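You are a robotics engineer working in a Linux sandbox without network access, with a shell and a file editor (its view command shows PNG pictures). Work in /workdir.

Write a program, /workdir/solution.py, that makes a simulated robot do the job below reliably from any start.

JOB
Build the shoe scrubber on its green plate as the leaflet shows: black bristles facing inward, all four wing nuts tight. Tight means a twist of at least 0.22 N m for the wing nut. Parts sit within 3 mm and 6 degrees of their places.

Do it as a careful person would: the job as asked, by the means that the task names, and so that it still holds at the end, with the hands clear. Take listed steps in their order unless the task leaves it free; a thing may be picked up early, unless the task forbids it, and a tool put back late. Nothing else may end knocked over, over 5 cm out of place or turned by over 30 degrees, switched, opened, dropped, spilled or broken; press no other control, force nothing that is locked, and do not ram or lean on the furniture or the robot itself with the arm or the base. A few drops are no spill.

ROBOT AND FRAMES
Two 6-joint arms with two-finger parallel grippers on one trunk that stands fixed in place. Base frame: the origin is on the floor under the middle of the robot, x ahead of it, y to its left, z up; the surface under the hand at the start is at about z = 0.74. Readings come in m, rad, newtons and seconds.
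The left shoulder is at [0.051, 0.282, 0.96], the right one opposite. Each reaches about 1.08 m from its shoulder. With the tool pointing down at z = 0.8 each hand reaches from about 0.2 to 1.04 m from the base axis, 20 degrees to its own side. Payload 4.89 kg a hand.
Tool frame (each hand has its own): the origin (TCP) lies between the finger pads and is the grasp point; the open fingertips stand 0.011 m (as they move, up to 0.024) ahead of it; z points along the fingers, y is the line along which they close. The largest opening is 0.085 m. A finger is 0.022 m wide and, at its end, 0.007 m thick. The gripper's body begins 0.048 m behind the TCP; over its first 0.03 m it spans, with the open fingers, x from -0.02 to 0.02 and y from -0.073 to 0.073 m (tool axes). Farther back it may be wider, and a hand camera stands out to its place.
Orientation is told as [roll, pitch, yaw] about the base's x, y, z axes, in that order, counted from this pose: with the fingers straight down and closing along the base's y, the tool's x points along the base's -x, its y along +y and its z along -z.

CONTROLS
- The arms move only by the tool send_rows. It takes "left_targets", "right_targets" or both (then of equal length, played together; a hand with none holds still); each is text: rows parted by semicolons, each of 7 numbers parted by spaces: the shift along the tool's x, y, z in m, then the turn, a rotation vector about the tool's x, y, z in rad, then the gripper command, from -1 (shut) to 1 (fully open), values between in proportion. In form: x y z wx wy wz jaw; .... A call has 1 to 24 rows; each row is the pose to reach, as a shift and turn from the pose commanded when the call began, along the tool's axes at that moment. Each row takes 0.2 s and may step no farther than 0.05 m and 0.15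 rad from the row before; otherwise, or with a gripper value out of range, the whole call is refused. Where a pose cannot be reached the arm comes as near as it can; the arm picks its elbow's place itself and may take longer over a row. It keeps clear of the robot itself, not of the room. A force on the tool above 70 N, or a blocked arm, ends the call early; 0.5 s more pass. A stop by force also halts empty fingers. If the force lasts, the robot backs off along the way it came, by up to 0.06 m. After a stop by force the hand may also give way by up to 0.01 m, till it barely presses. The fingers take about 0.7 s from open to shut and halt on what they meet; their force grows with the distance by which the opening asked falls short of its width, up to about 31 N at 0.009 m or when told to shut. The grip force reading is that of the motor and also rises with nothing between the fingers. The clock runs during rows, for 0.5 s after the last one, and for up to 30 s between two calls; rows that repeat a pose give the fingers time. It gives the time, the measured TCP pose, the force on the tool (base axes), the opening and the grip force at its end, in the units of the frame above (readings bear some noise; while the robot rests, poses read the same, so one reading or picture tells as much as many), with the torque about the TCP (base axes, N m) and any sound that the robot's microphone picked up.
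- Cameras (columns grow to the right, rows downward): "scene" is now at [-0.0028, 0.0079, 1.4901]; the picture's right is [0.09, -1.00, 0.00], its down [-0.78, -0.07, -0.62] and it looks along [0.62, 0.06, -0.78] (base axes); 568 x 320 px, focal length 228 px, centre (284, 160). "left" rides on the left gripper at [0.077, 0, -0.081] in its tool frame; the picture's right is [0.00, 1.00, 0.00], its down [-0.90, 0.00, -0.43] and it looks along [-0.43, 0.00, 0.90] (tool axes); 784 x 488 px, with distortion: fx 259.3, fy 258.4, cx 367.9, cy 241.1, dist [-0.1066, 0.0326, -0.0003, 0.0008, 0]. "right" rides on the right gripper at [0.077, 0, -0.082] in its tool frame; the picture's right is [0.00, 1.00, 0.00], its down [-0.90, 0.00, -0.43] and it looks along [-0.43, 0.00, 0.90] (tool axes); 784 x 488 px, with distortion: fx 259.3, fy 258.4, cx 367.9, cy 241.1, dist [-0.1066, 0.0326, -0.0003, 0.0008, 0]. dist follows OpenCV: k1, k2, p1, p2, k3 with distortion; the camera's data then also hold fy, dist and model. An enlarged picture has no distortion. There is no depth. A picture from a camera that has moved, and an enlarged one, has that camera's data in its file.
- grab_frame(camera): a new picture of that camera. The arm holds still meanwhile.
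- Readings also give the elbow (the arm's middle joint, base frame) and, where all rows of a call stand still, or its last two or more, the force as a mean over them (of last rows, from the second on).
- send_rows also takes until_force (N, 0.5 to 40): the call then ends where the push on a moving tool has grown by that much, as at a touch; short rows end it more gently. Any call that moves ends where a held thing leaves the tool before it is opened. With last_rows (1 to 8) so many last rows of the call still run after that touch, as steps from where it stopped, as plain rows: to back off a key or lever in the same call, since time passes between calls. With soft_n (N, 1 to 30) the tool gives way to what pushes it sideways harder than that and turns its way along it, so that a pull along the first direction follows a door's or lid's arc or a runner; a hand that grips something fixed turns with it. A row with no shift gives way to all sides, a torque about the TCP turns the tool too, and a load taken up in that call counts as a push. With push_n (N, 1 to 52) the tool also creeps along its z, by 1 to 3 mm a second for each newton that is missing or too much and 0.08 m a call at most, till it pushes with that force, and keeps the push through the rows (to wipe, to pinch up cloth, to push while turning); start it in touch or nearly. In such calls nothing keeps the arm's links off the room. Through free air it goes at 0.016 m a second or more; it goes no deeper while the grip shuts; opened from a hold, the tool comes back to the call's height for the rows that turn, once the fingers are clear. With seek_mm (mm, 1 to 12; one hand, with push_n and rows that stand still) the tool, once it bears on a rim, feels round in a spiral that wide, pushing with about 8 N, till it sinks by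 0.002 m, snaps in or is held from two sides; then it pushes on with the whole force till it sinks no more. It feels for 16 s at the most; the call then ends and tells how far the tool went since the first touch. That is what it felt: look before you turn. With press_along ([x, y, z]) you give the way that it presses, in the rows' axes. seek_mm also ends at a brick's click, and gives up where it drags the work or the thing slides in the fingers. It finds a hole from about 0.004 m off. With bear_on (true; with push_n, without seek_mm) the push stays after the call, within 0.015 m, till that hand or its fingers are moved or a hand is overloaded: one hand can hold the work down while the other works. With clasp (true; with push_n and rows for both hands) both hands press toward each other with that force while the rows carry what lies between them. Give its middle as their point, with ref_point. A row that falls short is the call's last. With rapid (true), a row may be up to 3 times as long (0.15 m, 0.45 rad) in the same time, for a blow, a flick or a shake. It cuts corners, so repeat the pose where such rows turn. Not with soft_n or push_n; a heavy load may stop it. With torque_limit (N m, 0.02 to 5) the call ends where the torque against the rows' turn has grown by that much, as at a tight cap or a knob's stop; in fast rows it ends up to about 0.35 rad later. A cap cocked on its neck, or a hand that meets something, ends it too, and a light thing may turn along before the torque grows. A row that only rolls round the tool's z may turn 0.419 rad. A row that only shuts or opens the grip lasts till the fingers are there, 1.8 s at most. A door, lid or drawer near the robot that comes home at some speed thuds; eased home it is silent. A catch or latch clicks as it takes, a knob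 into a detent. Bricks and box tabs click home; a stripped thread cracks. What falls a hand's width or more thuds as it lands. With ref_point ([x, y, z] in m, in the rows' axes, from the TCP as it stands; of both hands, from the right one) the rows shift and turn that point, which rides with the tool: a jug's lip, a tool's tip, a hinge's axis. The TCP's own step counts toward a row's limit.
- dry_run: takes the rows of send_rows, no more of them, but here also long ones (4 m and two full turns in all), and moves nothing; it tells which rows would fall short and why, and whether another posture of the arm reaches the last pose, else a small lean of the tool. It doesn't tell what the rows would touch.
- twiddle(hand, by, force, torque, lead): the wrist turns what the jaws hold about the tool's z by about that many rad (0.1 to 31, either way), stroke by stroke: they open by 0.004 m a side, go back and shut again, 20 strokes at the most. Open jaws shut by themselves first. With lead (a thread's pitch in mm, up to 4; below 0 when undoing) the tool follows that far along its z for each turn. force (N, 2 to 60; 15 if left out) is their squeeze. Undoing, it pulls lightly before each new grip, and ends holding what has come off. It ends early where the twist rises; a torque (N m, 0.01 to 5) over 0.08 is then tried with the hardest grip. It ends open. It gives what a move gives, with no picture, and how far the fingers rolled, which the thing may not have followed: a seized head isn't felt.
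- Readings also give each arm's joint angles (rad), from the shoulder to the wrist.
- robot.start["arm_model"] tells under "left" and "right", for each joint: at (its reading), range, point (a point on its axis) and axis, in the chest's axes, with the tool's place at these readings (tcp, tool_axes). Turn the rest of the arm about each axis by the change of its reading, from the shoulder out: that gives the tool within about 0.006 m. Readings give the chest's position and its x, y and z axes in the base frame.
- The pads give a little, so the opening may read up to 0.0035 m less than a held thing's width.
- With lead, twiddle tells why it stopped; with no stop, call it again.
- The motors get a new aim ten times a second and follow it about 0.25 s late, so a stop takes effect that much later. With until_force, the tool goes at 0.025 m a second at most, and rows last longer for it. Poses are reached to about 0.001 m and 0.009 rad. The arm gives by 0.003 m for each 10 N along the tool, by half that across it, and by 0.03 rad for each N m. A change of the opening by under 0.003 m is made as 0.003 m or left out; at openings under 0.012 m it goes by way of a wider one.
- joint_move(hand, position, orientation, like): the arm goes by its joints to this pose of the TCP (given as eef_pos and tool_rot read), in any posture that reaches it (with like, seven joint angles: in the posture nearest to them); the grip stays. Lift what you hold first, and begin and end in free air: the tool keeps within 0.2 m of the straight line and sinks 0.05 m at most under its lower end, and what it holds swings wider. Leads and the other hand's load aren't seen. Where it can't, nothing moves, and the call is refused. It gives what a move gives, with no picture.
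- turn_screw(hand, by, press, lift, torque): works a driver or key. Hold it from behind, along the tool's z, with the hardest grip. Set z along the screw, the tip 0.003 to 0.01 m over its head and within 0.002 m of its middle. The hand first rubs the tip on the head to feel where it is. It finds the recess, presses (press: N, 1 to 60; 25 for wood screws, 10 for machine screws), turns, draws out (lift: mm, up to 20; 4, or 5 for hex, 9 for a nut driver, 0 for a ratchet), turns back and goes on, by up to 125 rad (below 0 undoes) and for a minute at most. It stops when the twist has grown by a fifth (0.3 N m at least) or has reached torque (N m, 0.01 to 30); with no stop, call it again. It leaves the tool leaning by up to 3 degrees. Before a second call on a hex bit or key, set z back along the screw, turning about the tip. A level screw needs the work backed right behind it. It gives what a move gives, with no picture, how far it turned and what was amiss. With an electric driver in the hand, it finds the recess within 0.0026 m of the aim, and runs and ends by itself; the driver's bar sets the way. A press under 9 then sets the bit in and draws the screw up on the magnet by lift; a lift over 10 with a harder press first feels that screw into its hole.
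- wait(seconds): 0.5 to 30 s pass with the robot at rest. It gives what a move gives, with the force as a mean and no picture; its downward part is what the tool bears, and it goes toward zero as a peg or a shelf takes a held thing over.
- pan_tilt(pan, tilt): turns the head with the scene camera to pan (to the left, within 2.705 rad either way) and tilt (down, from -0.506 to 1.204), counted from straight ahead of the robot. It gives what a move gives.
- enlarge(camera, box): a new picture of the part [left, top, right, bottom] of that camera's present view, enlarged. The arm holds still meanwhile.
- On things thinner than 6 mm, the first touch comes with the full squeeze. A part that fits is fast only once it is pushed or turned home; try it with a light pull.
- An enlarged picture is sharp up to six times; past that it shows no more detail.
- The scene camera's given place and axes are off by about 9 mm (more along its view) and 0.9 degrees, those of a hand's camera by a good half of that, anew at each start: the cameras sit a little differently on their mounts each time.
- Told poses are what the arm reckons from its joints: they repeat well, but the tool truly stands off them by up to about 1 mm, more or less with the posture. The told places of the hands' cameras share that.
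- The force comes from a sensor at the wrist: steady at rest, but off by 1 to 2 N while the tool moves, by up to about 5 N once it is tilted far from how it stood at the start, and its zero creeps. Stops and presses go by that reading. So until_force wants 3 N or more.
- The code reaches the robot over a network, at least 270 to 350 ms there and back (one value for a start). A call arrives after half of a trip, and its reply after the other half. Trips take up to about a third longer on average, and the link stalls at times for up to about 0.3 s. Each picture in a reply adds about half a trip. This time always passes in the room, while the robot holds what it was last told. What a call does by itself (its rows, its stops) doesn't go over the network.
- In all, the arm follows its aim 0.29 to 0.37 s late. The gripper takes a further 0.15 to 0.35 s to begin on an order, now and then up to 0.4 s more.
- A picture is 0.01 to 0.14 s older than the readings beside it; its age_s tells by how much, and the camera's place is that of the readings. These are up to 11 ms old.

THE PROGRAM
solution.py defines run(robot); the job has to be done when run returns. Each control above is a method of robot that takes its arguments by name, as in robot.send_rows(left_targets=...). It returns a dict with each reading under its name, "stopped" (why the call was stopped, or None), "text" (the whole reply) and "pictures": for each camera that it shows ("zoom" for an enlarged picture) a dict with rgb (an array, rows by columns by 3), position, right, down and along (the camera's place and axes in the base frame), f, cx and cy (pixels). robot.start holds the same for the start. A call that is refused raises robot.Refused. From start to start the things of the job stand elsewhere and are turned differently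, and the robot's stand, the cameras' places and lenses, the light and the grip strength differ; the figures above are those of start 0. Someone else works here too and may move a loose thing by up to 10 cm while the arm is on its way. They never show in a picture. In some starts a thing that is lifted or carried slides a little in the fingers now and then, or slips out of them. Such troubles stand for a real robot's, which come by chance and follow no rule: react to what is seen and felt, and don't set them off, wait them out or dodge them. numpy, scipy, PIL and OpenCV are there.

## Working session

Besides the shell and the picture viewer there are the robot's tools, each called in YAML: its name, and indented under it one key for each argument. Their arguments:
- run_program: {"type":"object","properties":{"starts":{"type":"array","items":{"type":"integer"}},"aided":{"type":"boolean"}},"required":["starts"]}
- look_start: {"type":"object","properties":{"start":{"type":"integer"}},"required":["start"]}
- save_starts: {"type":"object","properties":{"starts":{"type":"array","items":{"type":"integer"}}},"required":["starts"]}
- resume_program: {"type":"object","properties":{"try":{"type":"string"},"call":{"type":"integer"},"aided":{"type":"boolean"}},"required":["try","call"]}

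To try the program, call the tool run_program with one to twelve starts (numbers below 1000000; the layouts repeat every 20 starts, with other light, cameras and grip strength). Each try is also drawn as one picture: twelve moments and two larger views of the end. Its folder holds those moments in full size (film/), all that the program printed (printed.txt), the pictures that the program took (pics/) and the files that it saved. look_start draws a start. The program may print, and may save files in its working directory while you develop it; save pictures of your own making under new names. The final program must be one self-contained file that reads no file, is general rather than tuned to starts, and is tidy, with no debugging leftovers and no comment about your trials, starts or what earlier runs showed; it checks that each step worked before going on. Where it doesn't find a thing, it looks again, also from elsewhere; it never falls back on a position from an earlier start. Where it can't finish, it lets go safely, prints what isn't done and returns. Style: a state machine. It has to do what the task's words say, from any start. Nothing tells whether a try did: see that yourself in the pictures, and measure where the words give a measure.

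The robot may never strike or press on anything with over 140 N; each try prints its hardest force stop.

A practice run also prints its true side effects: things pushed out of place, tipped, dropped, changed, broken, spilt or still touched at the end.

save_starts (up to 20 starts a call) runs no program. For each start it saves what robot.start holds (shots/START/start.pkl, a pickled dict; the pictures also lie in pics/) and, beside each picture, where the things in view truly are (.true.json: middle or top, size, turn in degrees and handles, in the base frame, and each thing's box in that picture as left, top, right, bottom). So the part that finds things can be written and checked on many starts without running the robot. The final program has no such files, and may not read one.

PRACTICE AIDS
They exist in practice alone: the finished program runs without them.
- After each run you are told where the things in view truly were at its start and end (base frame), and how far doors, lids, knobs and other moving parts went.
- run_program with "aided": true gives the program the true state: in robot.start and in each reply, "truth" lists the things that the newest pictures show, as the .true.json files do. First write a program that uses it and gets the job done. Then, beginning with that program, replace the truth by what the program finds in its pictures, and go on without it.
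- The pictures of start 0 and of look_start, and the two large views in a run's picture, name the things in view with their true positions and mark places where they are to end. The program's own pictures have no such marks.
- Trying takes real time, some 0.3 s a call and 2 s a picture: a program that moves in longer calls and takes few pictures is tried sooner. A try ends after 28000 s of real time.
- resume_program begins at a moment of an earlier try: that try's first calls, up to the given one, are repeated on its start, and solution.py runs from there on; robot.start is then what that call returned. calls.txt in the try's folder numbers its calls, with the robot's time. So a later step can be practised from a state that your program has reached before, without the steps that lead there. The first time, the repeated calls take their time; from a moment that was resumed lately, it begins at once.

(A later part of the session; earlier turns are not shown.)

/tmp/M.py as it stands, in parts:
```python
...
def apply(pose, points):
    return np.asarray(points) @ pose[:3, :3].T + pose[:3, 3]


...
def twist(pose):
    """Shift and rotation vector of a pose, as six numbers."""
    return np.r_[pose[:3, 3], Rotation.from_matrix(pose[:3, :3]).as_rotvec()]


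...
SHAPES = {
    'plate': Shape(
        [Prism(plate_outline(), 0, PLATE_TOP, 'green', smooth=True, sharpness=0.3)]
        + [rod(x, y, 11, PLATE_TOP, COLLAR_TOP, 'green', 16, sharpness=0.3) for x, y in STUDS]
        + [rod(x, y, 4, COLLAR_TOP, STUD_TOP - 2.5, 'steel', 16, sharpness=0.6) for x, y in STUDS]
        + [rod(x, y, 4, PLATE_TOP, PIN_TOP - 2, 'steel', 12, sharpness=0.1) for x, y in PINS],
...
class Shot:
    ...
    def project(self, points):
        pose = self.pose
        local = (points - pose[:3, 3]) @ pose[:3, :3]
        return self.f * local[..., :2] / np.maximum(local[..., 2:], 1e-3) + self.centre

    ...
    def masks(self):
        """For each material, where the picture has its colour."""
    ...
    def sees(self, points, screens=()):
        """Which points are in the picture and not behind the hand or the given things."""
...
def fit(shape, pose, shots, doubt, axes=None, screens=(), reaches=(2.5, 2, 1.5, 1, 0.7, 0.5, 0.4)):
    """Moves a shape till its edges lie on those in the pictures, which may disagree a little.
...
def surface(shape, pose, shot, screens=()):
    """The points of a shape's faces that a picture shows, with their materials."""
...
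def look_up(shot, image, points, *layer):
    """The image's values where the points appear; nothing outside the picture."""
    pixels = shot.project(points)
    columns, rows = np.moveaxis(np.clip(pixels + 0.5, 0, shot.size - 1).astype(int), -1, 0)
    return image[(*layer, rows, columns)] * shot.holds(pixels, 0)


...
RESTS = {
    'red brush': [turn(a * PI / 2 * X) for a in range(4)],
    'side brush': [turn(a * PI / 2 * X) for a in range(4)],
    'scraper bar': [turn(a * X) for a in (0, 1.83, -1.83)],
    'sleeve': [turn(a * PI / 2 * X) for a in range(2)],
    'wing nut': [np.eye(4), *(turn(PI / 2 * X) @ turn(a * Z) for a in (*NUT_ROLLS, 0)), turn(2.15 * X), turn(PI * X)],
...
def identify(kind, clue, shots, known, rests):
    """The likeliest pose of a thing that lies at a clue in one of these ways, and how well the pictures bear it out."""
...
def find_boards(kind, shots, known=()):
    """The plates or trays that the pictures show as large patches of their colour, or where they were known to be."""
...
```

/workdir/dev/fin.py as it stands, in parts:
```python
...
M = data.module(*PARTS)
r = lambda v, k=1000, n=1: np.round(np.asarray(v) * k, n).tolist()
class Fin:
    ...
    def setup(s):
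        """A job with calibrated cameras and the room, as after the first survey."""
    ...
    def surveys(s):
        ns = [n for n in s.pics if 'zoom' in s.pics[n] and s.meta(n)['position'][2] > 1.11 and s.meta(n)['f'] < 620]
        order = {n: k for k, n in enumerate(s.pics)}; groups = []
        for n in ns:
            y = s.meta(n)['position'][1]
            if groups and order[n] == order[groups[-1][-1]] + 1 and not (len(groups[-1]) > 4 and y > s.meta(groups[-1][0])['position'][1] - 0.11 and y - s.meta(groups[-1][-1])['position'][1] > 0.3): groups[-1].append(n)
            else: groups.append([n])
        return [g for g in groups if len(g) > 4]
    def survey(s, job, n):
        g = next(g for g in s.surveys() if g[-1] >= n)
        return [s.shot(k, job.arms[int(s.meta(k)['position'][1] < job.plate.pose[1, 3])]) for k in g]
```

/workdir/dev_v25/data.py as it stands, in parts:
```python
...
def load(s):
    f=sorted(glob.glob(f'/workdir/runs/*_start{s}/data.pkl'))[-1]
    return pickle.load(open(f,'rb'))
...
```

```bash
cd /workdir; sed -n 270,520p dev/p5_job.py
```

```text
        arm.feel(end, force=8)
        thing.pose = shift((arm.pose - start)[:3, 3] * 0.9) @ thing.pose
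        self.bench.mishaps.append((arm, start))      # should it still be stuck, it is pushed another way
        arm.line(shift(0.04 * Z) @ arm.aim)
        return self.inspect

    def make_room(self):
        """Turns to the loose part that stands nearest in the way, so as to put it aside."""
        points = cKDTree(apply(self.thing.pose, self.thing.shape.edges[:, :3]))
        gaps = {thing: points.query(apply(thing.pose, thing.shape.edges[:, :3]))[0].min()
                for thing in self.loose if thing is not self.thing}
        if self.put_aside or self.spent or min(gaps.values(), default=np.inf) > 0.06:
            raise Trouble('there is no room to get at the %s' % self.thing.kind)
        self.thing = min(gaps, key=lambda thing: gaps[thing] + 0.02 * thing.failures)
        self.put_aside = True
        return self.inspect

    def pick(self):
        """Checks from just above that the part is still there, then takes it."""
        arm, thing, grip, bench = self.arm, self.thing, self.grip, self.bench
        self.picks += 1
        hold = grip.pose @ about(grip.point, self.lean * X)
        up = upward(thing.pose @ hold)
        above = shift(0.05 * up) @ thing.pose @ hold
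        opening = bench.opening_for(thing.pose @ hold, grip.width + 0.02 * abs(self.lean), thing)
        wide = np.isfinite(bench.hand_price(above[None], FULL_OPENING, 0, None)[0])
        arm.set_jaws(FULL_OPENING if wide else opening)
        bench.travel(arm, above)
        pose, quality = settle(thing.kind, thing.pose, [arm.shoot(thing.corners, 0.01)],
                               screens_of(self.others(thing)), (0.0015, 0.0015, 0.0004, 0.01, 0.01, 0.02))
        if quality < 0.45 or gap(pose, thing.pose)[0] > 0.004:
            raise Trouble('the %s has moved' % thing.kind)
        thing.pose, tool = pose, pose @ hold
        arm.set_jaws(opening)
        if arm.feel(shift(0.04 * up) @ tool, tool) and (arm.pose - tool)[2, 3] > 0.002:
            raise Trouble('the fingers met something on the way to the %s' % thing.kind)
        arm.take(thing, grip)
        bench.things.remove(thing)
        self.seat = self.seat_of(thing, PROUD[thing.kind])
        if self.seat and grip in GRIPS['wing nut']:
            return self.tighten
        if arm.feel(shift(0.015 * Z) @ arm.aim, force=12):
            raise Trouble('the %s does not come up' % thing.kind)
        return self.carry

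    def carry(self):
        """Decides where the part in the hand goes."""
        arm, kind = self.arm, self.arm.held.kind
        _, state, self.goal = self.onward(arm, kind, arm.grip, arm.in_hand, self.outlets(arm, kind))
        if not state:
            self.bench.shunned += self.bench.free_places(3)
            raise Trouble('there is no place for the %s' % kind)
        return state

    def release(self, arm):
        """Counts the part in the hand among the things on the table again."""
        arm.held.pose = arm.pose @ arm.in_hand
        self.bench.things.append(arm.held)
        arm.held = None

    def let_go(self, arm):
        """Opens the jaws as far as there is room and draws the hand up."""
        arm.set_jaws(self.bench.opening_for(arm.pose, arm.grip.width))
        self.release(arm)
        arm.line(shift(0.04 * upward(arm.pose)) @ arm.aim)

    def set_down(self):
        """Puts the part on the bare table, to be taken anew."""
        arm = self.arm
        self.bench.shunned.append(self.goal[:3, 3])      # a second go takes another place
        self.bench.travel(arm, overhead(arm, self.goal @ inverse(arm.in_hand)))
        doubt = (0.008 if arm.measure_held() else 0.03) + 0.003 * arm.held.failures
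        tool = self.goal @ inverse(arm.in_hand)
        arm.line(at_height(tool, arm.aim[2, 3] - 0.01))
        if not arm.touch_down() or (arm.pose - tool)[2, 3] > doubt or arm.width < NOTHING:
            raise Trouble('the %s did not meet the table' % arm.held.kind)
        self.let_go(arm)
        return self.choose

    def hand_over(self):
        """The other hand takes a tipped part by its upright grip."""
        giver, thing, bench = self.arm, self.arm.held, self.bench
        taker = bench.other(giver)
        bench.travel(giver, self.goal @ inverse(giver.in_hand))
        giver.measure_held()
        thing.pose, outlets = giver.pose @ giver.in_hand, self.outlets(taker, thing.kind)
        approach = np.array([shift(-0.06 * Z), np.eye(4)])
        options = [(grip.price + bench.rate(taker, pose @ grip.pose @ approach, grip.width).max()
                    + self.onward(taker, thing.kind, grip, inverse(grip.pose), outlets)[0], grip, pose)
                   for grip in GRIPS[thing.kind] for pose in [thing.pose @ same for same in ALIKE[thing.kind]]
                   if np.linalg.norm(apply(pose @ grip.pose, grip.point) - apply(giver.pose, giver.grip.point)) > 0.07]
        price, grip, thing.pose = min(options, key=lambda option: option[0], default=(np.inf, None, thing.pose))
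        if np.isinf(price):
            raise Trouble('the other hand cannot take the %s' % thing.kind)
        bench.travel(taker, thing.pose @ grip.pose @ approach[0], alone=False)
        taker.set_jaws(FULL_OPENING)
        thing.pose, share = fit_widely(
            thing.shape, thing.pose, [taker.shoot(thing.corners, 0.01)], (0.0015,) * 3 + (0.02,) * 3,
            [(gripper_outline(round(giver.width / MM)), giver.pose)], grid(*[(-0.003, 0, 0.003)] * 3))
        if share < 0.4:
            raise Trouble('the other hand does not see the %s' % thing.kind)
        taker.set_jaws(grip.width + SLACKS[0])
        if taker.feel(thing.pose @ grip.pose @ shift(-0.04 * Z), thing.pose @ grip.pose):
            raise Trouble('the other hand met something')
        taker.take(thing, grip)
        giver.held, self.arm = None, taker
        giver.set_jaws(giver.grip.width + SLACKS[0])
        giver.line(giver.aim @ shift(-0.06 * Z))
        bench.park(giver)
        return self.carry

    # ------------------------------------------------------------ states: building in

    def sight(self, arm):
        """From just over the seat, measures the part in the hand and the plate with the same camera."""
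        plate, goal = self.plate, self.goal
        inward = goal[:3, 1] * np.copysign(0.03, goal[:3, 1] @ (plate.pose - goal)[:3, 3])
        lookout = goal if arm.held.kind in SMALL else shift(inward) @ goal
        self.bench.travel(arm, overhead(arm, lookout @ inverse(arm.in_hand)))
        if not arm.measure_held():
            raise Trouble('the %s is not made out in the hand' % arm.held.kind)
        wide, screens = arm.shoot(plate.corners), screens_of(self.built)
        pose, share = self.fit_plate(plate.pose, [wide], 0.0005)
        if share < 0.35:
            raise Trouble('the plate is not where it was')
        posts = apply(pose, MARKS)
        away = np.linalg.norm((posts - (goal if arm.held.kind in SMALL else wide.pose)[:3, 3])[:, :2], axis=1)
        post = posts[np.argmin(away + ~wide.sees(posts + 0.2 * MM * Z, screens))]
        pose, _ = fit(plate.shape, pose, [arm.shoot([post, post - 0.012 * Z], 0.008)],
                      (0.0007, 0.0007, 0.0001, 1e-5, 1e-5, 1e-5), screens=screens, reaches=(1, 0.7, 0.5, 0.3, 0.3))
        self.goal = pose @ inverse(plate.pose) @ goal
        self.move_plate(frame(pose[:3, :3], (*pose[:2, 3], TABLE)))

    def insert(self):
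        """Lowers the part over its pins or studs, by feel; where it sticks, lifts it and tries a little aside."""
        arm, kind = self.arm, self.arm.held.kind
        self.seat = seat = min(self.open_seats, key=lambda seat: gap(self.plate.pose @ seat.pose, self.goal)[0])
        for nudge in SEAT_NUDGES:
            self.sight(arm)
            tool = self.goal @ inverse(arm.in_hand) @ shift(nudge)
            if self.bench.ease(arm, tool[None])[0] < 0:
                break
            arm.line(overhead(arm, tool))
            below = shift(-0.004 * Z) @ tool
            touched = arm.feel(*(shift(0, 0, seat.drop + k * MM) @ tool for k in range(3, -5, -1)), below)
            if kind in SMALL and (arm.pose - tool)[2, 3] > seat.drop - 0.004:
                arm.seek()
                below = frame(below[:3, :3], (*arm.pose[:2, 3], below[2, 3]))
            if PROUD[kind] < (arm.pose - tool)[2, 3] < seat.drop - 0.004 and arm.width > NOTHING:
                touched = arm.feel(below, force=8)
            down = touched and (arm.pose - tool)[2, 3] < PROUD[kind]
            if down and kind == 'wing nut' and arm.width > NOTHING:
                return self.tighten
            if down and kind == 'red brush' and self.shortfall():
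                return self.draw_near
            if down or arm.width < NOTHING or arm.feel(overhead(arm, arm.aim), force=10):
                self.let_go(arm)
                return self.verify
        raise Trouble('the %s does not go home' % kind)

    def draw_near(self):
        """Draws the plate into reach by the brush that has just gone onto its pins."""
        arm, start = self.arm, self.arm.pose
        arm.feel(shift(-(self.shortfall() + 0.008) * X) @ arm.aim, force=40)      # the arm gives by about so much
        arm.send([arm.pose] * 2)
        self.move_plate(shift((arm.pose - start)[0, 3] * X) @ self.plate.pose)
        self.let_go(arm)
        return self.survey

    def tighten(self):
        """Runs the nut down by half turns of the wrist, then turns it in small steps till it is tight."""
        arm = self.arm
        floor = (self.plate.pose @ self.seat.pose @ inverse(arm.in_hand))[2, 3]
        axis, zero = arm.pose[:2, 3], arm.torque[2]
        self.release(arm)
        for _ in range(MOST_STROKES):
            if arm.spin > 0.5:
                height = max(floor, arm.pose[2, 3])
                arm.set_jaws(0.05)
                arm.roll(-PI, 0.4)
                arm.aim, zero = arm.pose, arm.torque[2]
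                arm.send([frame(arm.aim[:3, :3], (*axis, height))] * 2, [0.05, 0])
                if not 0.012 < arm.width < 0.024:
                    raise Trouble('the jaws have lost the wing nut')
            start = arm.pose
            stopped = arm.roll(PI / 2 - arm.spin, 0.25, push_n=4, torque_limit=0.15)
            axis = (start + arm.pose)[:2, 3] / 2
            for _ in range(10 if stopped else 0):
                arm.roll(0.08, 0.05)
                if arm.torque[2] - zero > TIGHT:
                    self.thing.pose = self.plate.pose @ self.seat.pose
                    arm.set_jaws(0.05)
                    arm.aim = arm.pose
                    arm.line(shift(0.04 * Z) @ arm.aim)
                    return self.verify
        raise Trouble('the wing nut does not come tight')

    def verify(self):
        """Checks in a picture that the part sits as the leaflet shows."""
        arm, thing, shots = self.arm, self.thing, []
        spins = ALL_TURNS[:12] if thing.kind == 'wing nut' else ALL_TURNS[:1]
        for yaw in (0.8, -0.8):
            if self.bench.view_from(arm, thing.middle, 0.19 + thing.shape.radius, turn(yaw * Z) @ DOWN, 0.4):
                shots.append(arm.shoot(thing.corners, 0.03))
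            pose, quality = max((settle(thing.kind, thing.pose @ spin, shots, screens_of(self.others(thing)),
                                        (0.002, 0.002, 0.002, 0.03, 0.03, 0.1)) for spin in spins),
                                key=lambda pair: pair[1])
            if quality > 0.45 and self.seat.takes(Thing(thing.kind, pose), self.plate.pose):
                thing.pose = pose
                self.build_in(thing, self.seat)
                return self.choose
        raise Trouble('the %s is not home' % thing.kind)

    # ------------------------------------------------------------ states: trouble and the end

    def recover(self):
        """Brings the hands clear by feel, puts aside what they hold, and has everything looked at anew."""
        if self.uncalibrated:
            return self.finish if self.spent else self.locate
        self.stale = self.put_aside = True
        self.bench.mishaps.append(self.bench.errand)
        if self.thing:
            self.thing.failures += 1
            self.thing.doubted |= self.thing.failures > 2
        for arm in sorted(self.arms, key=lambda arm: bool(arm.held)):
            arm.send([arm.aim] * 3)
            if arm.width < NOTHING:
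                arm.held = None
            if not arm.held and gap(arm.pose, arm.park)[0] > 0.02:
                if arm.opening == 0:
                    arm.set_jaws(arm.width + SLACKS[-2])
                arm.feel(arm.aim @ shift(-0.03 * Z), force=10)
            if arm.feel(overhead(arm, arm.aim), force=12) and arm.held:
                self.let_go(arm)
        return self.carry if self.arm and self.arm.held else self.choose

    def finish(self):
        """Lets go of anything still held, takes the hands away and tells how far the job has come."""
        for arm in self.arms:
            with suppress(Trouble, self.robot.Refused):
                if arm.held:
                    arm.touch_down()
                    self.let_go(arm)
                if self.bench:
                    self.bench.park(arm)
        missing = [seat.kind for seat in self.seats if not seat.thing]
        print('Not done: ' + ', '.join(missing) if missing else 'The shoe scrubber is built.')


def run(robot):
    Job(robot).run()
```

```bash
cd /workdir; cat runs/032_start136/solution.py; cat dev/t51.py; cat dev/fin.py; cat dev/t45.py; nproc; free -g
```

```text
def run(robot):
    s = robot.start
    print({k: v for k, v in s.items() if k.startswith('right') or k in ('clock', 'stopped')})
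    print(s.get('text', '')[:600])
    o = robot.enlarge(camera='right', box=[268, 200, 468, 325])
    o = robot.grab_frame(camera='right')
    print([t for t in o.get('truth', []) if 'nut' in t['name']])
    o = robot.wait(seconds=1)
    print({k: v for k, v in o.items() if k.startswith('right') or k in ('clock', 'stopped')})
from fin import *
F=Fin('031_start128'); job=F.setup()
for a in job.arms: print(r(M.twist(a.camera.fix)), r(a.camera.bias[:3,3]), r(a.misfit,1000,2), a.camera.table_colour)
G=F.surveys(); print([g[0] for g in G],[len(g) for g in G])
ims=[]
for g in G[-4:]:
    shots=F.survey(job,g[0])
    known=[job.plate,*M.find_boards('tray',shots)]
    p=np.array([.495,-.251,.747])
    for sh in shots:
        if sh.sees(p[None])[0]:
            px=sh.project(p).astype(int); c=np.s_[max(px[1]-35,0):px[1]+35,max(px[0]-35,0):px[0]+35]
            ims+= [cv2.resize(sh.rgb[c],None,fx=3,fy=3), cv2.resize(sh.masks['brass'][c]*255,None,fx=3,fy=3,interpolation=0)]
            cl=[c for c in M.blobs('wing nut',sh,known,known) if np.linalg.norm(c[0]-p)<0.04]
            print(g[0],'clues',[(r(c[0]),r(c[2])) for c in cl], [job.bench.room.holds(c[0]) for c in cl])
            for c in cl:
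                pose,q=M.identify('wing nut',c,shots,known,M.RESTS['wing nut'])
                if pose is not None: print('   q',q, r(M.apply(pose,M.SHAPES['wing nut'].middle)), M.fit(M.SHAPES['wing nut'],pose,shots,(0.004,)*3+(0.1,)*3)[1], M.likeness(M.SHAPES['wing nut'],pose,shots))
data.save(ims,6)
"""Offline access to a run of the final build: calibrates the cameras anew from its pictures."""
import glob, json, pickle, os, numpy as np, cv2, data
PARTS = 'p1_shapes p2_vision p2b_find p3_arm p4_plan p4b_bench p5_job'.split()
M = data.module(*PARTS)
r = lambda v, k=1000, n=1: np.round(np.asarray(v) * k, n).tolist()
class Fin:
    def __init__(s, name):
        s.dir = '/workdir/runs/' + name
        calls = [l.split() for l in open(s.dir + '/calls.txt')]
        nums = [(int(c[0]), float(c[1])) for c in calls if c[3] in ('enlarge', 'grab_frame')]
        files = [f for f in sorted(glob.glob(s.dir + '/pics/*.png'), key=lambda f: int(os.path.basename(f).split('_')[0])) if not os.path.basename(f).startswith('000')]
        s.pics = dict(zip([n for n, t in nums][-len(files):], files)); s.time = dict(nums)
    def meta(s, n): return json.load(open(s.pics[n][:-3] + 'json'))
    def pic(s, n):
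        p = s.meta(n); p['rgb'] = cv2.imread(s.pics[n])[..., ::-1]; return p
    def table(s, a=0, b=1e9):
        for n in s.pics:
            if a <= n <= b:
                p = s.meta(n); o, d = np.array(p['position']), np.array(p['along'])
                print(n, s.time[n], os.path.basename(s.pics[n]), p.get('camera', ''), r(o, 1000, 0), 'f', round(p['f']), 'along', r(d, 1, 2))
    def robot(s):
        class R: pass
        rb = R(); st = pickle.load(open('/workdir/shots/0/start.pkl', 'rb')) if os.path.exists('/workdir/shots/0/start.pkl') else None
        rb.start = dict(st); rb.start['pictures'] = {}
        for c in ('scene', 'left', 'right'):
            p = json.load(open(s.dir + '/pics/000_%s.json' % c)); p['rgb'] = cv2.imread(s.dir + '/pics/000_%s.png' % c)[..., ::-1]
            rb.start['pictures'][c] = p
        return rb
    def setup(s):
        """A job with calibrated cameras and the room, as after the first survey."""
        rb = s.robot(); job = M.Job(rb); ns = list(s.pics)
        ns = ns[max(k for k, n in enumerate(ns) if 'scene' in s.pics[n]):]
        job.overview = M.Shot(s.pic(ns[0]), job.head)
        patch = M.green_patch(job.overview, M.TABLE + 0.01)
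        job.plate = M.Thing('plate', M.shift(*patch[0], M.TABLE) @ M.turn(patch[2] * M.Z))
        job.head.learn_table(job.overview, job.plate.pose)
        k = 1
        for arm in job.arms:
            eye = M.told_pose(rb.start['pictures'][arm.name]); arm.stray = np.zeros(3)
            arm.mount = M.frame(M.twist(np.eye(4))[:3, None] * 0 + (M.inverse(M.DOWN) @ eye)[:3, :3], M.CAMERA_PLACE)
            fingers = s.shot(ns[k], arm, 0); tool = fingers.tool
            plate = M.rough_plate(s.shot(ns[k + 1], arm)); views = []
            k += 2
            while s.meta(ns[k])['position'][2] < 1.09: views.append(s.shot(ns[k], arm)); k += 1
            plate, misfit = M.calibrate(arm.camera, views, plate, fingers, tool)
            if arm is job.arms[0]:
                job.head.bias = M.shift(*(plate[:2, 3] - job.plate.pose[:2, 3]), 0)
                job.plate.pose = job.plate_start = M.frame(plate[:3, :3], (*plate[:2, 3], M.TABLE))
            arm.camera.bias = M.shift((job.plate.pose - plate)[:3, 3])
            arm.misfit = misfit
        shots = s.survey(job, ns[k])
        for shot in shots:
            if shot.camera.table_colour is None: shot.camera.learn_table(shot, job.plate.pose)
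        job.bench = M.Bench(job.arms, M.Room([*shots, job.overview], job.plate.pose), job.plate)
        s.first = ns[k]
        return job
    def shot(s, n, arm, width=0.0852):
        shot = M.Shot(s.pic(n), arm.camera)
        shot.tool = arm.camera.bias @ shot.told @ M.inverse(arm.mount)
        shot.screens = [(M.gripper_outline(round(width * 1000)), shot.tool)]
        return shot
    def surveys(s):
        ns = [n for n in s.pics if 'zoom' in s.pics[n] and s.meta(n)['position'][2] > 1.11 and s.meta(n)['f'] < 620]
        order = {n: k for k, n in enumerate(s.pics)}; groups = []
        for n in ns:
            y = s.meta(n)['position'][1]
            if groups and order[n] == order[groups[-1][-1]] + 1 and not (len(groups[-1]) > 4 and y > s.meta(groups[-1][0])['position'][1] - 0.11 and y - s.meta(groups[-1][-1])['position'][1] > 0.3): groups[-1].append(n)
            else: groups.append([n])
        return [g for g in groups if len(g) > 4]
    def survey(s, job, n):
        g = next(g for g in s.surveys() if g[-1] >= n)
        return [s.shot(k, job.arms[int(s.meta(k)['position'][1] < job.plate.pose[1, 3])]) for k in g]
"""Replays all logged surveys with the present finder and compares with what was found then."""
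import replay
from replay import *
import sys,time
replay.SHARED += [None]*400
for d in sorted(sum((glob.glob('/workdir/runs/%s*/log.txt'%a) for a in sys.argv[1:]),[])):
    R=Run(d.split('/')[-2])
    for f in sorted(glob.glob(R.dir+'/s_*_survey.pkl'))[:3]:
        n=int(os.path.basename(f).split('_')[1])
        later=[g for g in sorted(glob.glob(R.dir+'/s_*_choose.pkl')) if int(os.path.basename(g).split('_')[1])>n]
        if not later: continue
        m=int(os.path.basename(later[0]).split('_')[1])
        job=In(open(f,'rb')).load(); then=In(open(later[0],'rb')).load()
        job.bench.room=then.bench.room; job.bench.mapped=None,None
        shots=[]
        for k in sorted(R.pics):
            if n<k<=m:
                y=json.load(open(R.pics[k][:-3]+'json'))['position'][1]
                shots.append(R.shot(k,then.arms[int(y<job.plate.pose[1,3])],0.0852))
        t0=time.process_time(); job.find_plate(shots); job.find_parts(shots)
        a,b=job.bench.things,then.bench.things
        far=lambda u,v:[(t.kind,r(t.middle,1000,0)) for t in u if min([np.linalg.norm(t.middle-o.middle) for o in v if o.kind==t.kind],default=1)>0.003]
        print(R.dir[-11:],n,len(shots),len(a),len(b),'cpu %.0f'%(time.process_time()-t0),'new',far(a,b),'old',far(b,a),flush=True)
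2
               total        used        free      shared  buff/cache   available
Mem:               3           0           3           0           0           3
Swap:              0           0           0
```

```bash
cd /workdir/dev; time python t51.py 2>&1 | tail -30
```

```text
[10.7, 1.1, -1.4, 6.1, -7.6, -4.7] [0.0, 0.0, -0.8] 0.29 [168.46973 184.29443 178.23486]
[-2.1, -0.8, 1.7, -11.9, -10.1, 17.9] [-2.3, 1.3, -0.0] 0.37 [134.32812 140.25488 138.25146]
[40, 478, 562, 927, 951, 974, 997, 1020, 1043, 1066, 1089, 1112, 1135, 1158, 1181, 1204, 1227, 1250, 1273, 1296, 1319, 1342, 1365, 1388, 1411, 1434, 1457, 1480, 1503, 1526] [8, 8, 8, 8, 8, 8, 8, 8, 8, 7, 8, 8, 8, 8, 8, 8, 7, 8, 8, 7, 8, 8, 7, 8, 7, 7, 8, 8, 8, 8]
1457 clues [([491.6, -248.3, 750.7], [36.7, 17.0])] [np.True_]
   q 0.47665920694621894 [495.3, -249.9, 746.0] 0.6538551475222797 (np.float64(0.7259475218658892), 343)
1457 clues [([496.4, -248.7, 750.7], [35.3, 17.1])] [np.True_]
   q 0.481083488737453 [495.3, -250.0, 746.1] 0.647663409226027 (np.float64(0.7230320699708455), 343)
1480 clues [([496.1, -247.9, 750.7], [30.2, 14.3])] [np.True_]
   q 0.38397511508926857 [493.3, -250.6, 747.3] 0.6972805144301987 (np.float64(0.5993975903614458), 332)
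1480 clues [([499.8, -255.2, 750.7], [32.5, 16.1])] [np.True_]
   q 0.4135503703062617 [493.5, -250.6, 747.3] 0.6835266378016405 (np.float64(0.608433734939759), 332)
1503 clues [([492.5, -251.8, 750.7], [27.7, 13.8])] [np.True_]
   q 0.5114759797584651 [496.2, -251.2, 746.7] 0.7355501999814745 (np.float64(0.7170542635658915), 258)
1503 clues [([495.3, -251.5, 750.7], [36.9, 17.6])] [np.True_]
   q 0.43482765538254464 [495.4, -250.9, 747.9] 0.6336737601706872 (np.float64(0.6627906976744186), 258)
1526 clues [([493.3, -252.2, 750.7], [29.5, 14.3])] [np.True_]
   q 0.4336744417422796 [493.6, -252.3, 746.2] 0.695698134044974 (np.float64(0.6263736263736264), 273)
1526 clues [([496.5, -255.5, 750.7], [35.7, 15.9])] [np.True_]
   q 0.4313503467595275 [493.6, -252.3, 746.2] 0.6847529178350554 (np.float64(0.6268115942028986), 276)
real	0m16.708s
user	0m18.837s
sys	0m0.351s
```

View /workdir/pics/a.png

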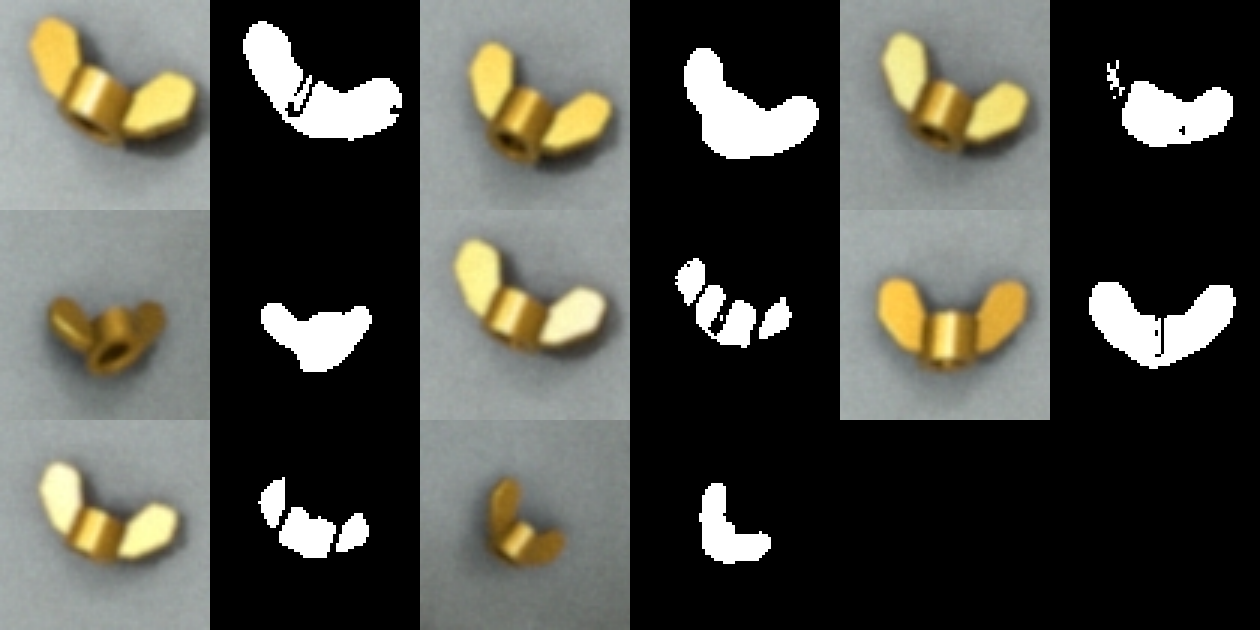

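```bash
cd /workdir/dev; cat > t53.py <<'E'
from fin import *
F=Fin('031_start128'); job=F.setup()
G=F.surveys()
np.set_printoptions(precision=2,suppress=True,linewidth=200)
for g in G[-4:]:
    shots=F.survey(job,g[0])
    known=[job.plate,*M.find_boards('tray',shots)]
    p=np.array([.495,-.251,.747])
    S=M.SHAPES['wing nut']
    pose,q=M.identify('wing nut',(p,0,(0.03,0.015)),shots,known,M.RESTS['wing nut'])
    for sh in shots:
        if sh.sees(p[None])[0]:
            pts,_=M.surface(S,pose,sh)
            bad=pts[M.look_up(sh,sh.masks['brass'],pts)==0]
            px=(sh.project(bad)+0.5).astype(int)
            rgb=cv2.GaussianBlur(sh.rgb,(0,0),1.0)[px[:,1],px[:,0]]
            h=np.log((rgb+8)/(sh.camera.table_colour+8))
            hh=np.c_[h[:,0]-h[:,1],h[:,2]-h[:,1],h[:,1]]
            print(g[0],len(pts),len(bad), 'single', M.fit(S,pose,[sh],(0.004,)*3+(0.1,)*3)[1], 'px mm',r(sh.table_pixel,1000,2), 'grain',sh.grain)
            if len(bad): print(np.percentile(hh,[10,50,90],axis=0).T.ravel(), np.percentile(rgb,[10,50,90],axis=0).T.ravel())
E
python t53.py
```

```text
1457 129 55 single 0.4501677861741656 px mm 0.86 grain 0.054821882
[ 0.01  0.11  0.19 -0.44 -0.16  0.01 -0.86 -0.2   0.28] [ 59.67 128.08 206.93  54.94 113.91 187.55  39.22  87.53 140.29]
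1457 129 9 single 0.8556393277814904 px mm 0.92 grain 0.049682602
[ 0.09  0.13  0.16 -0.48 -0.45 -0.26 -0.07  0.18  0.34] [146.18 180.69 220.85 131.4  168.66 199.85  82.17 112.17 121.69]
1480 169 46 single 0.9094836606131802 px mm 0.86 grain 0.050664093
[ 0.07  0.09  0.19 -0.48 -0.41 -0.29 -0.45  0.31  0.5 ] [101.37 211.96 243.74  86.76 194.88 235.39  62.06 125.51 151.88]
1480 163 87 single 0.4826738138784326 px mm 1.08 grain 0.047611356
[-0.    0.03  0.18 -0.29 -0.02  0.01 -0.26 -0.07  0.03] [116.85 128.77 142.47 105.84 129.9  144.37  79.24 126.69 141.89]
1503 130 70 single 0.5647306034424572 px mm 0.86 grain 0.05048194
[ 0.05  0.11  0.19 -0.46 -0.26 -0.04 -0.58 -0.17  0.47] [ 79.75 124.59 249.64  75.15 116.63 230.08  55.29  91.83 153.8 ]
1503 134 11 single 0.9430575385657828 px mm 0.9 grain 0.0460785
[ 0.13  0.16  0.22 -0.49 -0.46 -0.37  0.08  0.23  0.43] [174.81 198.31 243.64 152.35 177.73 220.37  91.73 118.62 133.68]
1526 124 50 single 0.8720357951857439 px mm 0.87 grain 0.045755982
[ 0.05  0.09  0.16 -0.43 -0.29 -0.16 -0.18  0.27  0.55] [125.62 204.3  252.1  115.27 187.16 250.14  88.69 125.4  187.08]
1526 138 54 single 0.5331202187986868 px mm 0.89 grain 0.05028307
[ 0.    0.13  0.23 -0.45 -0.16 -0.01 -0.52 -0.23 -0.07] [ 91.97 119.65 133.79  80.34 109.43 129.62  58.85  83.04 122.92]
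```

```bash
cd /workdir/dev; cat > t53.py <<'E'
from fin import *
F=Fin('031_start128'); job=F.setup()
G=F.surveys()
np.set_printoptions(precision=2,suppress=True,linewidth=200)
print(r(job.plate.pose[:3,3]))
ims=[]
for g in G[-4:]:
    shots=F.survey(job,g[0])
    known=[job.plate,*M.find_boards('tray',shots)]
    p=np.array([.495,-.251,.747])
    S=M.SHAPES['wing nut']
    for sh in shots:
        if sh.sees(p[None])[0]:
            pose,q=M.identify('wing nut',(p,0,(0.03,0.015)),[sh],known,M.RESTS['wing nut'])
            print(g[0],sh.camera.name,r(sh.told[:3,3],1000,0),'q %.2f'%q,r(M.apply(pose,S.middle)),r(M.twist(pose)[3:],1,2), r(sh.project(p),1,0), sh.size, round(sh.f), r(sh.pose[:3,2],1,2))
E
python t53.py; grep -n "nut" ../runs/031_start128/printed.txt | head -20; ls ../runs/031_start128
```

```text
[657.4, 4.9, 740.0]
1457 right [504.0, -77.0, 1138.0] q 0.66 [491.0, -250.0, 746.9] [1.25, -1.99, -1.11] [160.0, 211.0] [784 488] 462 [0.44, -0.01, -0.9]
1457 right [504.0, -199.0, 1119.0] q 0.77 [495.2, -249.9, 747.0] [0.7, -1.61, -1.33] [409.0, 206.0] [784 488] 410 [0.44, -0.28, -0.85]
1480 right [464.0, -216.0, 1137.0] q 0.63 [493.4, -250.8, 746.0] [1.23, -1.97, -1.12] [349.0, 266.0] [784 488] 460 [0.44, -0.01, -0.9]
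1480 right [527.0, -498.0, 1137.0] q 0.65 [498.7, -252.0, 746.7] [1.25, -2.01, -1.1] [598.0, 138.0] [784 488] 367 [0.26, -0.04, -0.96]
1503 right [444.0, -117.0, 1136.0] q 0.57 [491.6, -251.6, 746.2] [1.24, -1.97, -1.15] [226.0, 293.0] [784 488] 462 [0.44, -0.01, -0.9]
1503 right [390.0, -278.0, 1119.0] q 0.87 [496.2, -251.3, 747.1] [1.22, -1.98, -1.13] [524.0, 239.0] [784 488] 419 [0.53, -0.31, -0.79]
1526 right [393.0, -166.0, 1137.0] q 0.62 [492.7, -252.1, 747.4] [1.23, -1.98, -1.13] [297.0, 353.0] [784 488] 458 [0.44, -0.01, -0.9]
1526 right [339.0, -484.0, 1119.0] q 0.61 [497.6, -253.0, 747.3] [1.21, -2.04, -1.08] [490.0, 387.0] [784 488] 423 [0.54, 0.29, -0.79]
13:pick: the wing nut has moved
14:wing nut built in
15:wing nut built in
16:wing nut built in
17:choose: no wing nut is in sight
18:choose: no wing nut is in sight
19:choose: no wing nut is in sight
20:choose: no wing nut is in sight
21:choose: no wing nut is in sight
22:choose: no wing nut is in sight
23:choose: no wing nut is in sight
24:choose: no wing nut is in sight
25:choose: no wing nut is in sight
26:choose: no wing nut is in sight
27:choose: no wing nut is in sight
28:choose: no wing nut is in sight
29:choose: no wing nut is in sight
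30:choose: no wing nut is in sight
31:choose: no wing nut is in sight
32:choose: no wing nut is in sight
calls.txt
film
film.png
pics
printed.txt
solution.py
```

```bash
cd /workdir/dev; ls ../shots | tr '\n' ' '; python - <<'E'
import json,glob
f=glob.glob('/workdir/shots/8/pics/*scene*.true.json')+glob.glob('/workdir/shots/8/*scene*.true.json')
print(f); t=json.load(open(f[0])); 
t=t if isinstance(t,list) else t.get('things',t)
for x in t: print(x)
E
```

```text
0 1 10 1000 1001 1002 1003 1004 1005 1006 1007 1008 1009 1010 1011 1012 1013 1014 1015 1016 1017 1018 1019 11 12 120 128 129 13 131 132 136 14 15 16 17 18 19 2 3 4 5 6 7 8 9 ['/workdir/shots/8/pics/000_scene.true.json']
{'name': 'green scrubber plate', 'centre': [0.658, 0.005, 0.789], 'size': [0.24, 0.216, 0.098], 'yaw': -84.0, 'tilt': 0, 'foot_top_z': [0.74, 0.838], 'box': [224, 102, 293, 165]}
{'name': 'red bottom brush', 'centre': [0.722, 0.182, 0.769], 'size': [0.032, 0.192, 0.04], 'yaw': -90.0, 'tilt': 0, 'foot_top_z': [0.749, 0.789], 'box': [206, 112, 217, 149]}
{'name': 'red bottom brush', 'centre': [0.722, 0.246, 0.769], 'size': [0.032, 0.192, 0.04], 'yaw': -90.0, 'tilt': 0, 'foot_top_z': [0.749, 0.789], 'box': [188, 114, 202, 151]}
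{'name': 'red bottom brush', 'centre': [0.743, 0.337, 0.769], 'size': [0.032, 0.192, 0.04], 'yaw': -89.0, 'tilt': 0, 'foot_top_z': [0.749, 0.789], 'box': [165, 112, 180, 149]}
{'name': 'scraper bar', 'centre': [0.72, 0.38, 0.766], 'size': [0.212, 0.02, 0.034], 'yaw': 0.0, 'tilt': 0, 'foot_top_z': [0.749, 0.783], 'box': [155, 117, 168, 157]}
{'name': 'black side brush', 'centre': [0.722, -0.18, 0.764], 'size': [0.053, 0.2, 0.03], 'yaw': -90.0, 'tilt': 0, 'foot_top_z': [0.749, 0.779], 'box': [290, 101, 309, 140]}
{'name': 'scraper bar', 'centre': [0.711, -0.389, 0.766], 'size': [0.212, 0.02, 0.034], 'yaw': 33.0, 'tilt': 0, 'foot_top_z': [0.749, 0.783], 'box': [328, 104, 370, 133]}
{'name': 'black side brush', 'centre': [0.722, -0.27, 0.764], 'size': [0.053, 0.2, 0.03], 'yaw': -90.0, 'tilt': 0, 'foot_top_z': [0.749, 0.779], 'box': [309, 101, 331, 137]}
{'name': 'spacer sleeve', 'centre': [0.534, 0.241, 0.749], 'size': [0.019, 0.019, 0.03], 'yaw': 86.0, 'tilt': 90, 'foot_top_z': [0.736, 0.761], 'box': [191, 165, 198, 175]}
{'name': 'spacer sleeve', 'centre': [0.53, 0.31, 0.749], 'size': [0.019, 0.019, 0.03], 'yaw': -87.0, 'tilt': 90, 'foot_top_z': [0.736, 0.761], 'box': [171, 168, 178, 178]}
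{'name': 'spacer sleeve', 'centre': [0.44, 0.356, 0.755], 'size': [0.019, 0.019, 0.03], 'yaw': -113.0, 'tilt': 0, 'foot_top_z': [0.74, 0.77], 'box': [152, 191, 161, 201]}
{'name': 'spacer sleeve', 'centre': [0.389, 0.203, 0.755], 'size': [0.019, 0.019, 0.03], 'yaw': 20.0, 'tilt': 0, 'foot_top_z': [0.74, 0.77], 'box': [198, 199, 207, 209]}
{'name': 'wing nut', 'centre': [0.529, -0.206, 0.748], 'size': [0.039, 0.016, 0.022], 'yaw': 2.0, 'tilt': 90, 'foot_top_z': [0.734, 0.761], 'box': [312, 152, 320, 162]}
{'name': 'wing nut', 'centre': [0.5, -0.254, 0.748], 'size': [0.039, 0.016, 0.022], 'yaw': -121.0, 'tilt': 90, 'foot_top_z': [0.74, 0.756], 'box': [324, 158, 335, 165]}
{'name': 'wing nut', 'centre': [0.517, -0.428, 0.748], 'size': [0.039, 0.016, 0.022], 'yaw': -17.0, 'tilt': 90, 'foot_top_z': [0.74, 0.756], 'box': [370, 148, 377, 157]}
{'name': 'wing nut', 'centre': [0.581, -0.391, 0.757], 'size': [0.039, 0.016, 0.022], 'yaw': 172.0, 'tilt': 90, 'foot_top_z': [0.749, 0.765], 'box': [356, 135, 363, 144]}
```

```bash
cd /workdir/dev; cat > t54.py <<'E'
from fin import *
import sys
def truth(start):
    t=json.load(open('/workdir/shots/%d/pics/000_scene.true.json'%(start%20)))
    t=t if isinstance(t,list) else t['things']
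    return [x for x in t if 'plate' in x['name']][0]
orig=M.calibrate; LOG=[]
def cal(camera,shots,plate,fingers,tool):
    out=orig(camera,shots,plate,fingers,tool); LOG.append((len(shots),out[0],out[1],M.twist(camera.fix))); return out
M.calibrate=cal
for d in sorted(sum((glob.glob('/workdir/runs/%s*'%a) for a in sys.argv[1:]),[])):
    name=d.split('/')[-1]; LOG.clear()
    try: F=Fin(name); job=F.setup()
    except Exception as e: print(name,'EXC',repr(e)); continue
    T=truth(int(name.split('start')[1]))
    w=lambda a:(a+90)%180-90
    print(name,' | '.join('%d dxy %s dz %.1f dyaw %5.2f mis %.2f'%(n,r(p[:2,3]-T['centre'][:2]),(p[2,3]-0.74)*1000,w(np.degrees(np.arctan2(p[1,0],p[0,0]))-T['yaw']),m*1000) for n,p,m,f in LOG),flush=True)
E
time python t54.py 028 030 031
```

```text
028_start111 6 dxy [-0.5, 0.1] dz 0.9 dyaw  0.08 mis 0.23 | 6 dxy [0.8, 1.4] dz 0.3 dyaw  0.24 mis 0.29
028_start112 6 dxy [0.3, -0.5] dz 0.2 dyaw  0.28 mis 0.18 | 6 dxy [-0.2, 1.3] dz 0.0 dyaw  0.14 mis 0.21
028_start113 6 dxy [0.7, -0.5] dz 1.1 dyaw  0.05 mis 0.27 | 6 dxy [-1.0, -0.6] dz 0.1 dyaw  0.23 mis 0.25
028_start114 6 dxy [0.5, 1.2] dz -0.2 dyaw  0.18 mis 0.25 | 6 dxy [-0.3, -0.5] dz -0.1 dyaw  0.36 mis 0.22
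028_start115 6 dxy [1.1, 1.2] dz 0.9 dyaw  0.07 mis 0.61 | 6 dxy [-0.5, 1.1] dz -0.2 dyaw -0.18 mis 0.31
028_start116 6 dxy [-0.7, 0.2] dz 0.8 dyaw  0.38 mis 0.17 | 6 dxy [0.3, 2.0] dz -0.9 dyaw  0.29 mis 0.27
028_start117 6 dxy [-0.3, 0.3] dz 1.2 dyaw  0.15 mis 0.25 | 6 dxy [1.1, -0.2] dz 0.0 dyaw  0.04 mis 0.26
028_start118 6 dxy [0.9, 0.7] dz 0.2 dyaw  0.41 mis 0.21 | 6 dxy [-1.2, -0.4] dz -0.4 dyaw  0.34 mis 0.26
028_start119 6 dxy [1.3, -0.3] dz 1.4 dyaw -0.12 mis 0.31 | 6 dxy [-1.5, -1.2] dz -0.1 dyaw -0.13 mis 0.28
030_start120 6 dxy [-0.7, 0.1] dz 1.2 dyaw  0.05 mis 0.21 | 6 dxy [2.4, -0.4] dz 0.1 dyaw -0.17 mis 0.31
030_start121 6 dxy [-1.3, 0.1] dz 0.3 dyaw  0.03 mis 0.24 | 6 dxy [0.5, -1.7] dz -0.0 dyaw -0.46 mis 0.31
030_start122 6 dxy [0.8, 0.5] dz 1.4 dyaw  0.49 mis 0.21 | 6 dxy [-1.0, -1.4] dz -0.1 dyaw  0.03 mis 0.21
030_start123 6 dxy [-0.6, -0.4] dz 0.8 dyaw -0.11 mis 0.22 | 6 dxy [1.4, 0.6] dz 0.0 dyaw -0.49 mis 0.24
030_start124 6 dxy [-0.2, 1.1] dz 0.4 dyaw -0.01 mis 0.26 | 6 dxy [-0.5, -0.6] dz 0.1 dyaw -0.21 mis 0.31
030_start125 6 dxy [-0.3, -0.2] dz 1.0 dyaw  0.09 mis 0.15 | 6 dxy [2.1, -1.0] dz 0.3 dyaw -0.09 mis 0.21
030_start126 6 dxy [0.1, -0.2] dz 1.0 dyaw -0.23 mis 0.37 | 6 dxy [-1.5, 2.3] dz -0.3 dyaw -0.56 mis 0.28
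030_start127 6 dxy [-0.9, -0.2] dz 0.6 dyaw -0.08 mis 0.28 | 6 dxy [0.0, -1.9] dz -0.6 dyaw -0.48 mis 0.29
030_start139 6 dxy [0.6, 0.1] dz 1.0 dyaw  0.10 mis 0.27 | 6 dxy [-1.6, -1.5] dz -0.1 dyaw  0.13 mis 0.35
031_start128 6 dxy [-0.6, -0.1] dz 0.8 dyaw  0.14 mis 0.29 | 6 dxy [1.6, -1.4] dz 0.0 dyaw -0.96 mis 0.37
031_start129 6 dxy [-0.9, 0.1] dz 0.6 dyaw -0.03 mis 0.42 | 6 dxy [0.5, -0.7] dz -0.3 dyaw -0.11 mis 0.19
031_start130 6 dxy [1.1, -0.1] dz 0.4 dyaw  0.12 mis 0.18 | 6 dxy [-1.0, -0.5] dz 0.1 dyaw -0.08 mis 0.24
031_start131 6 dxy [-1.2, 4.0] dz 0.1 dyaw  1.16 mis 1.05 | 6 dxy [1.1, 1.2] dz -0.3 dyaw -0.25 mis 0.32
031_start132 6 dxy [1.0, -0.6] dz 1.1 dyaw  0.47 mis 0.24 | 6 dxy [-1.4, 0.1] dz -1.1 dyaw  0.25 mis 0.21
031_start133 6 dxy [1.0, 0.4] dz 0.3 dyaw  0.19 mis 0.29 | 6 dxy [-1.4, -0.4] dz -0.7 dyaw  0.12 mis 0.24
031_start134 6 dxy [1.7, -0.1] dz 1.4 dyaw  0.22 mis 0.32 | 6 dxy [-1.6, 0.3] dz -0.3 dyaw -0.06 mis 0.22
031_start135 6 dxy [-0.2, 1.1] dz -0.0 dyaw  0.10 mis 0.34 | 6 dxy [0.7, -1.5] dz 0.1 dyaw  0.24 mis 0.39
031_start136 6 dxy [-1.8, 0.4] dz 1.4 dyaw  0.37 mis 0.31 | 6 dxy [6.9, -0.7] dz -0.7 dyaw  2.15 mis 1.18
real	1m28.249s
user	1m42.244s
sys	0m1.810s
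```

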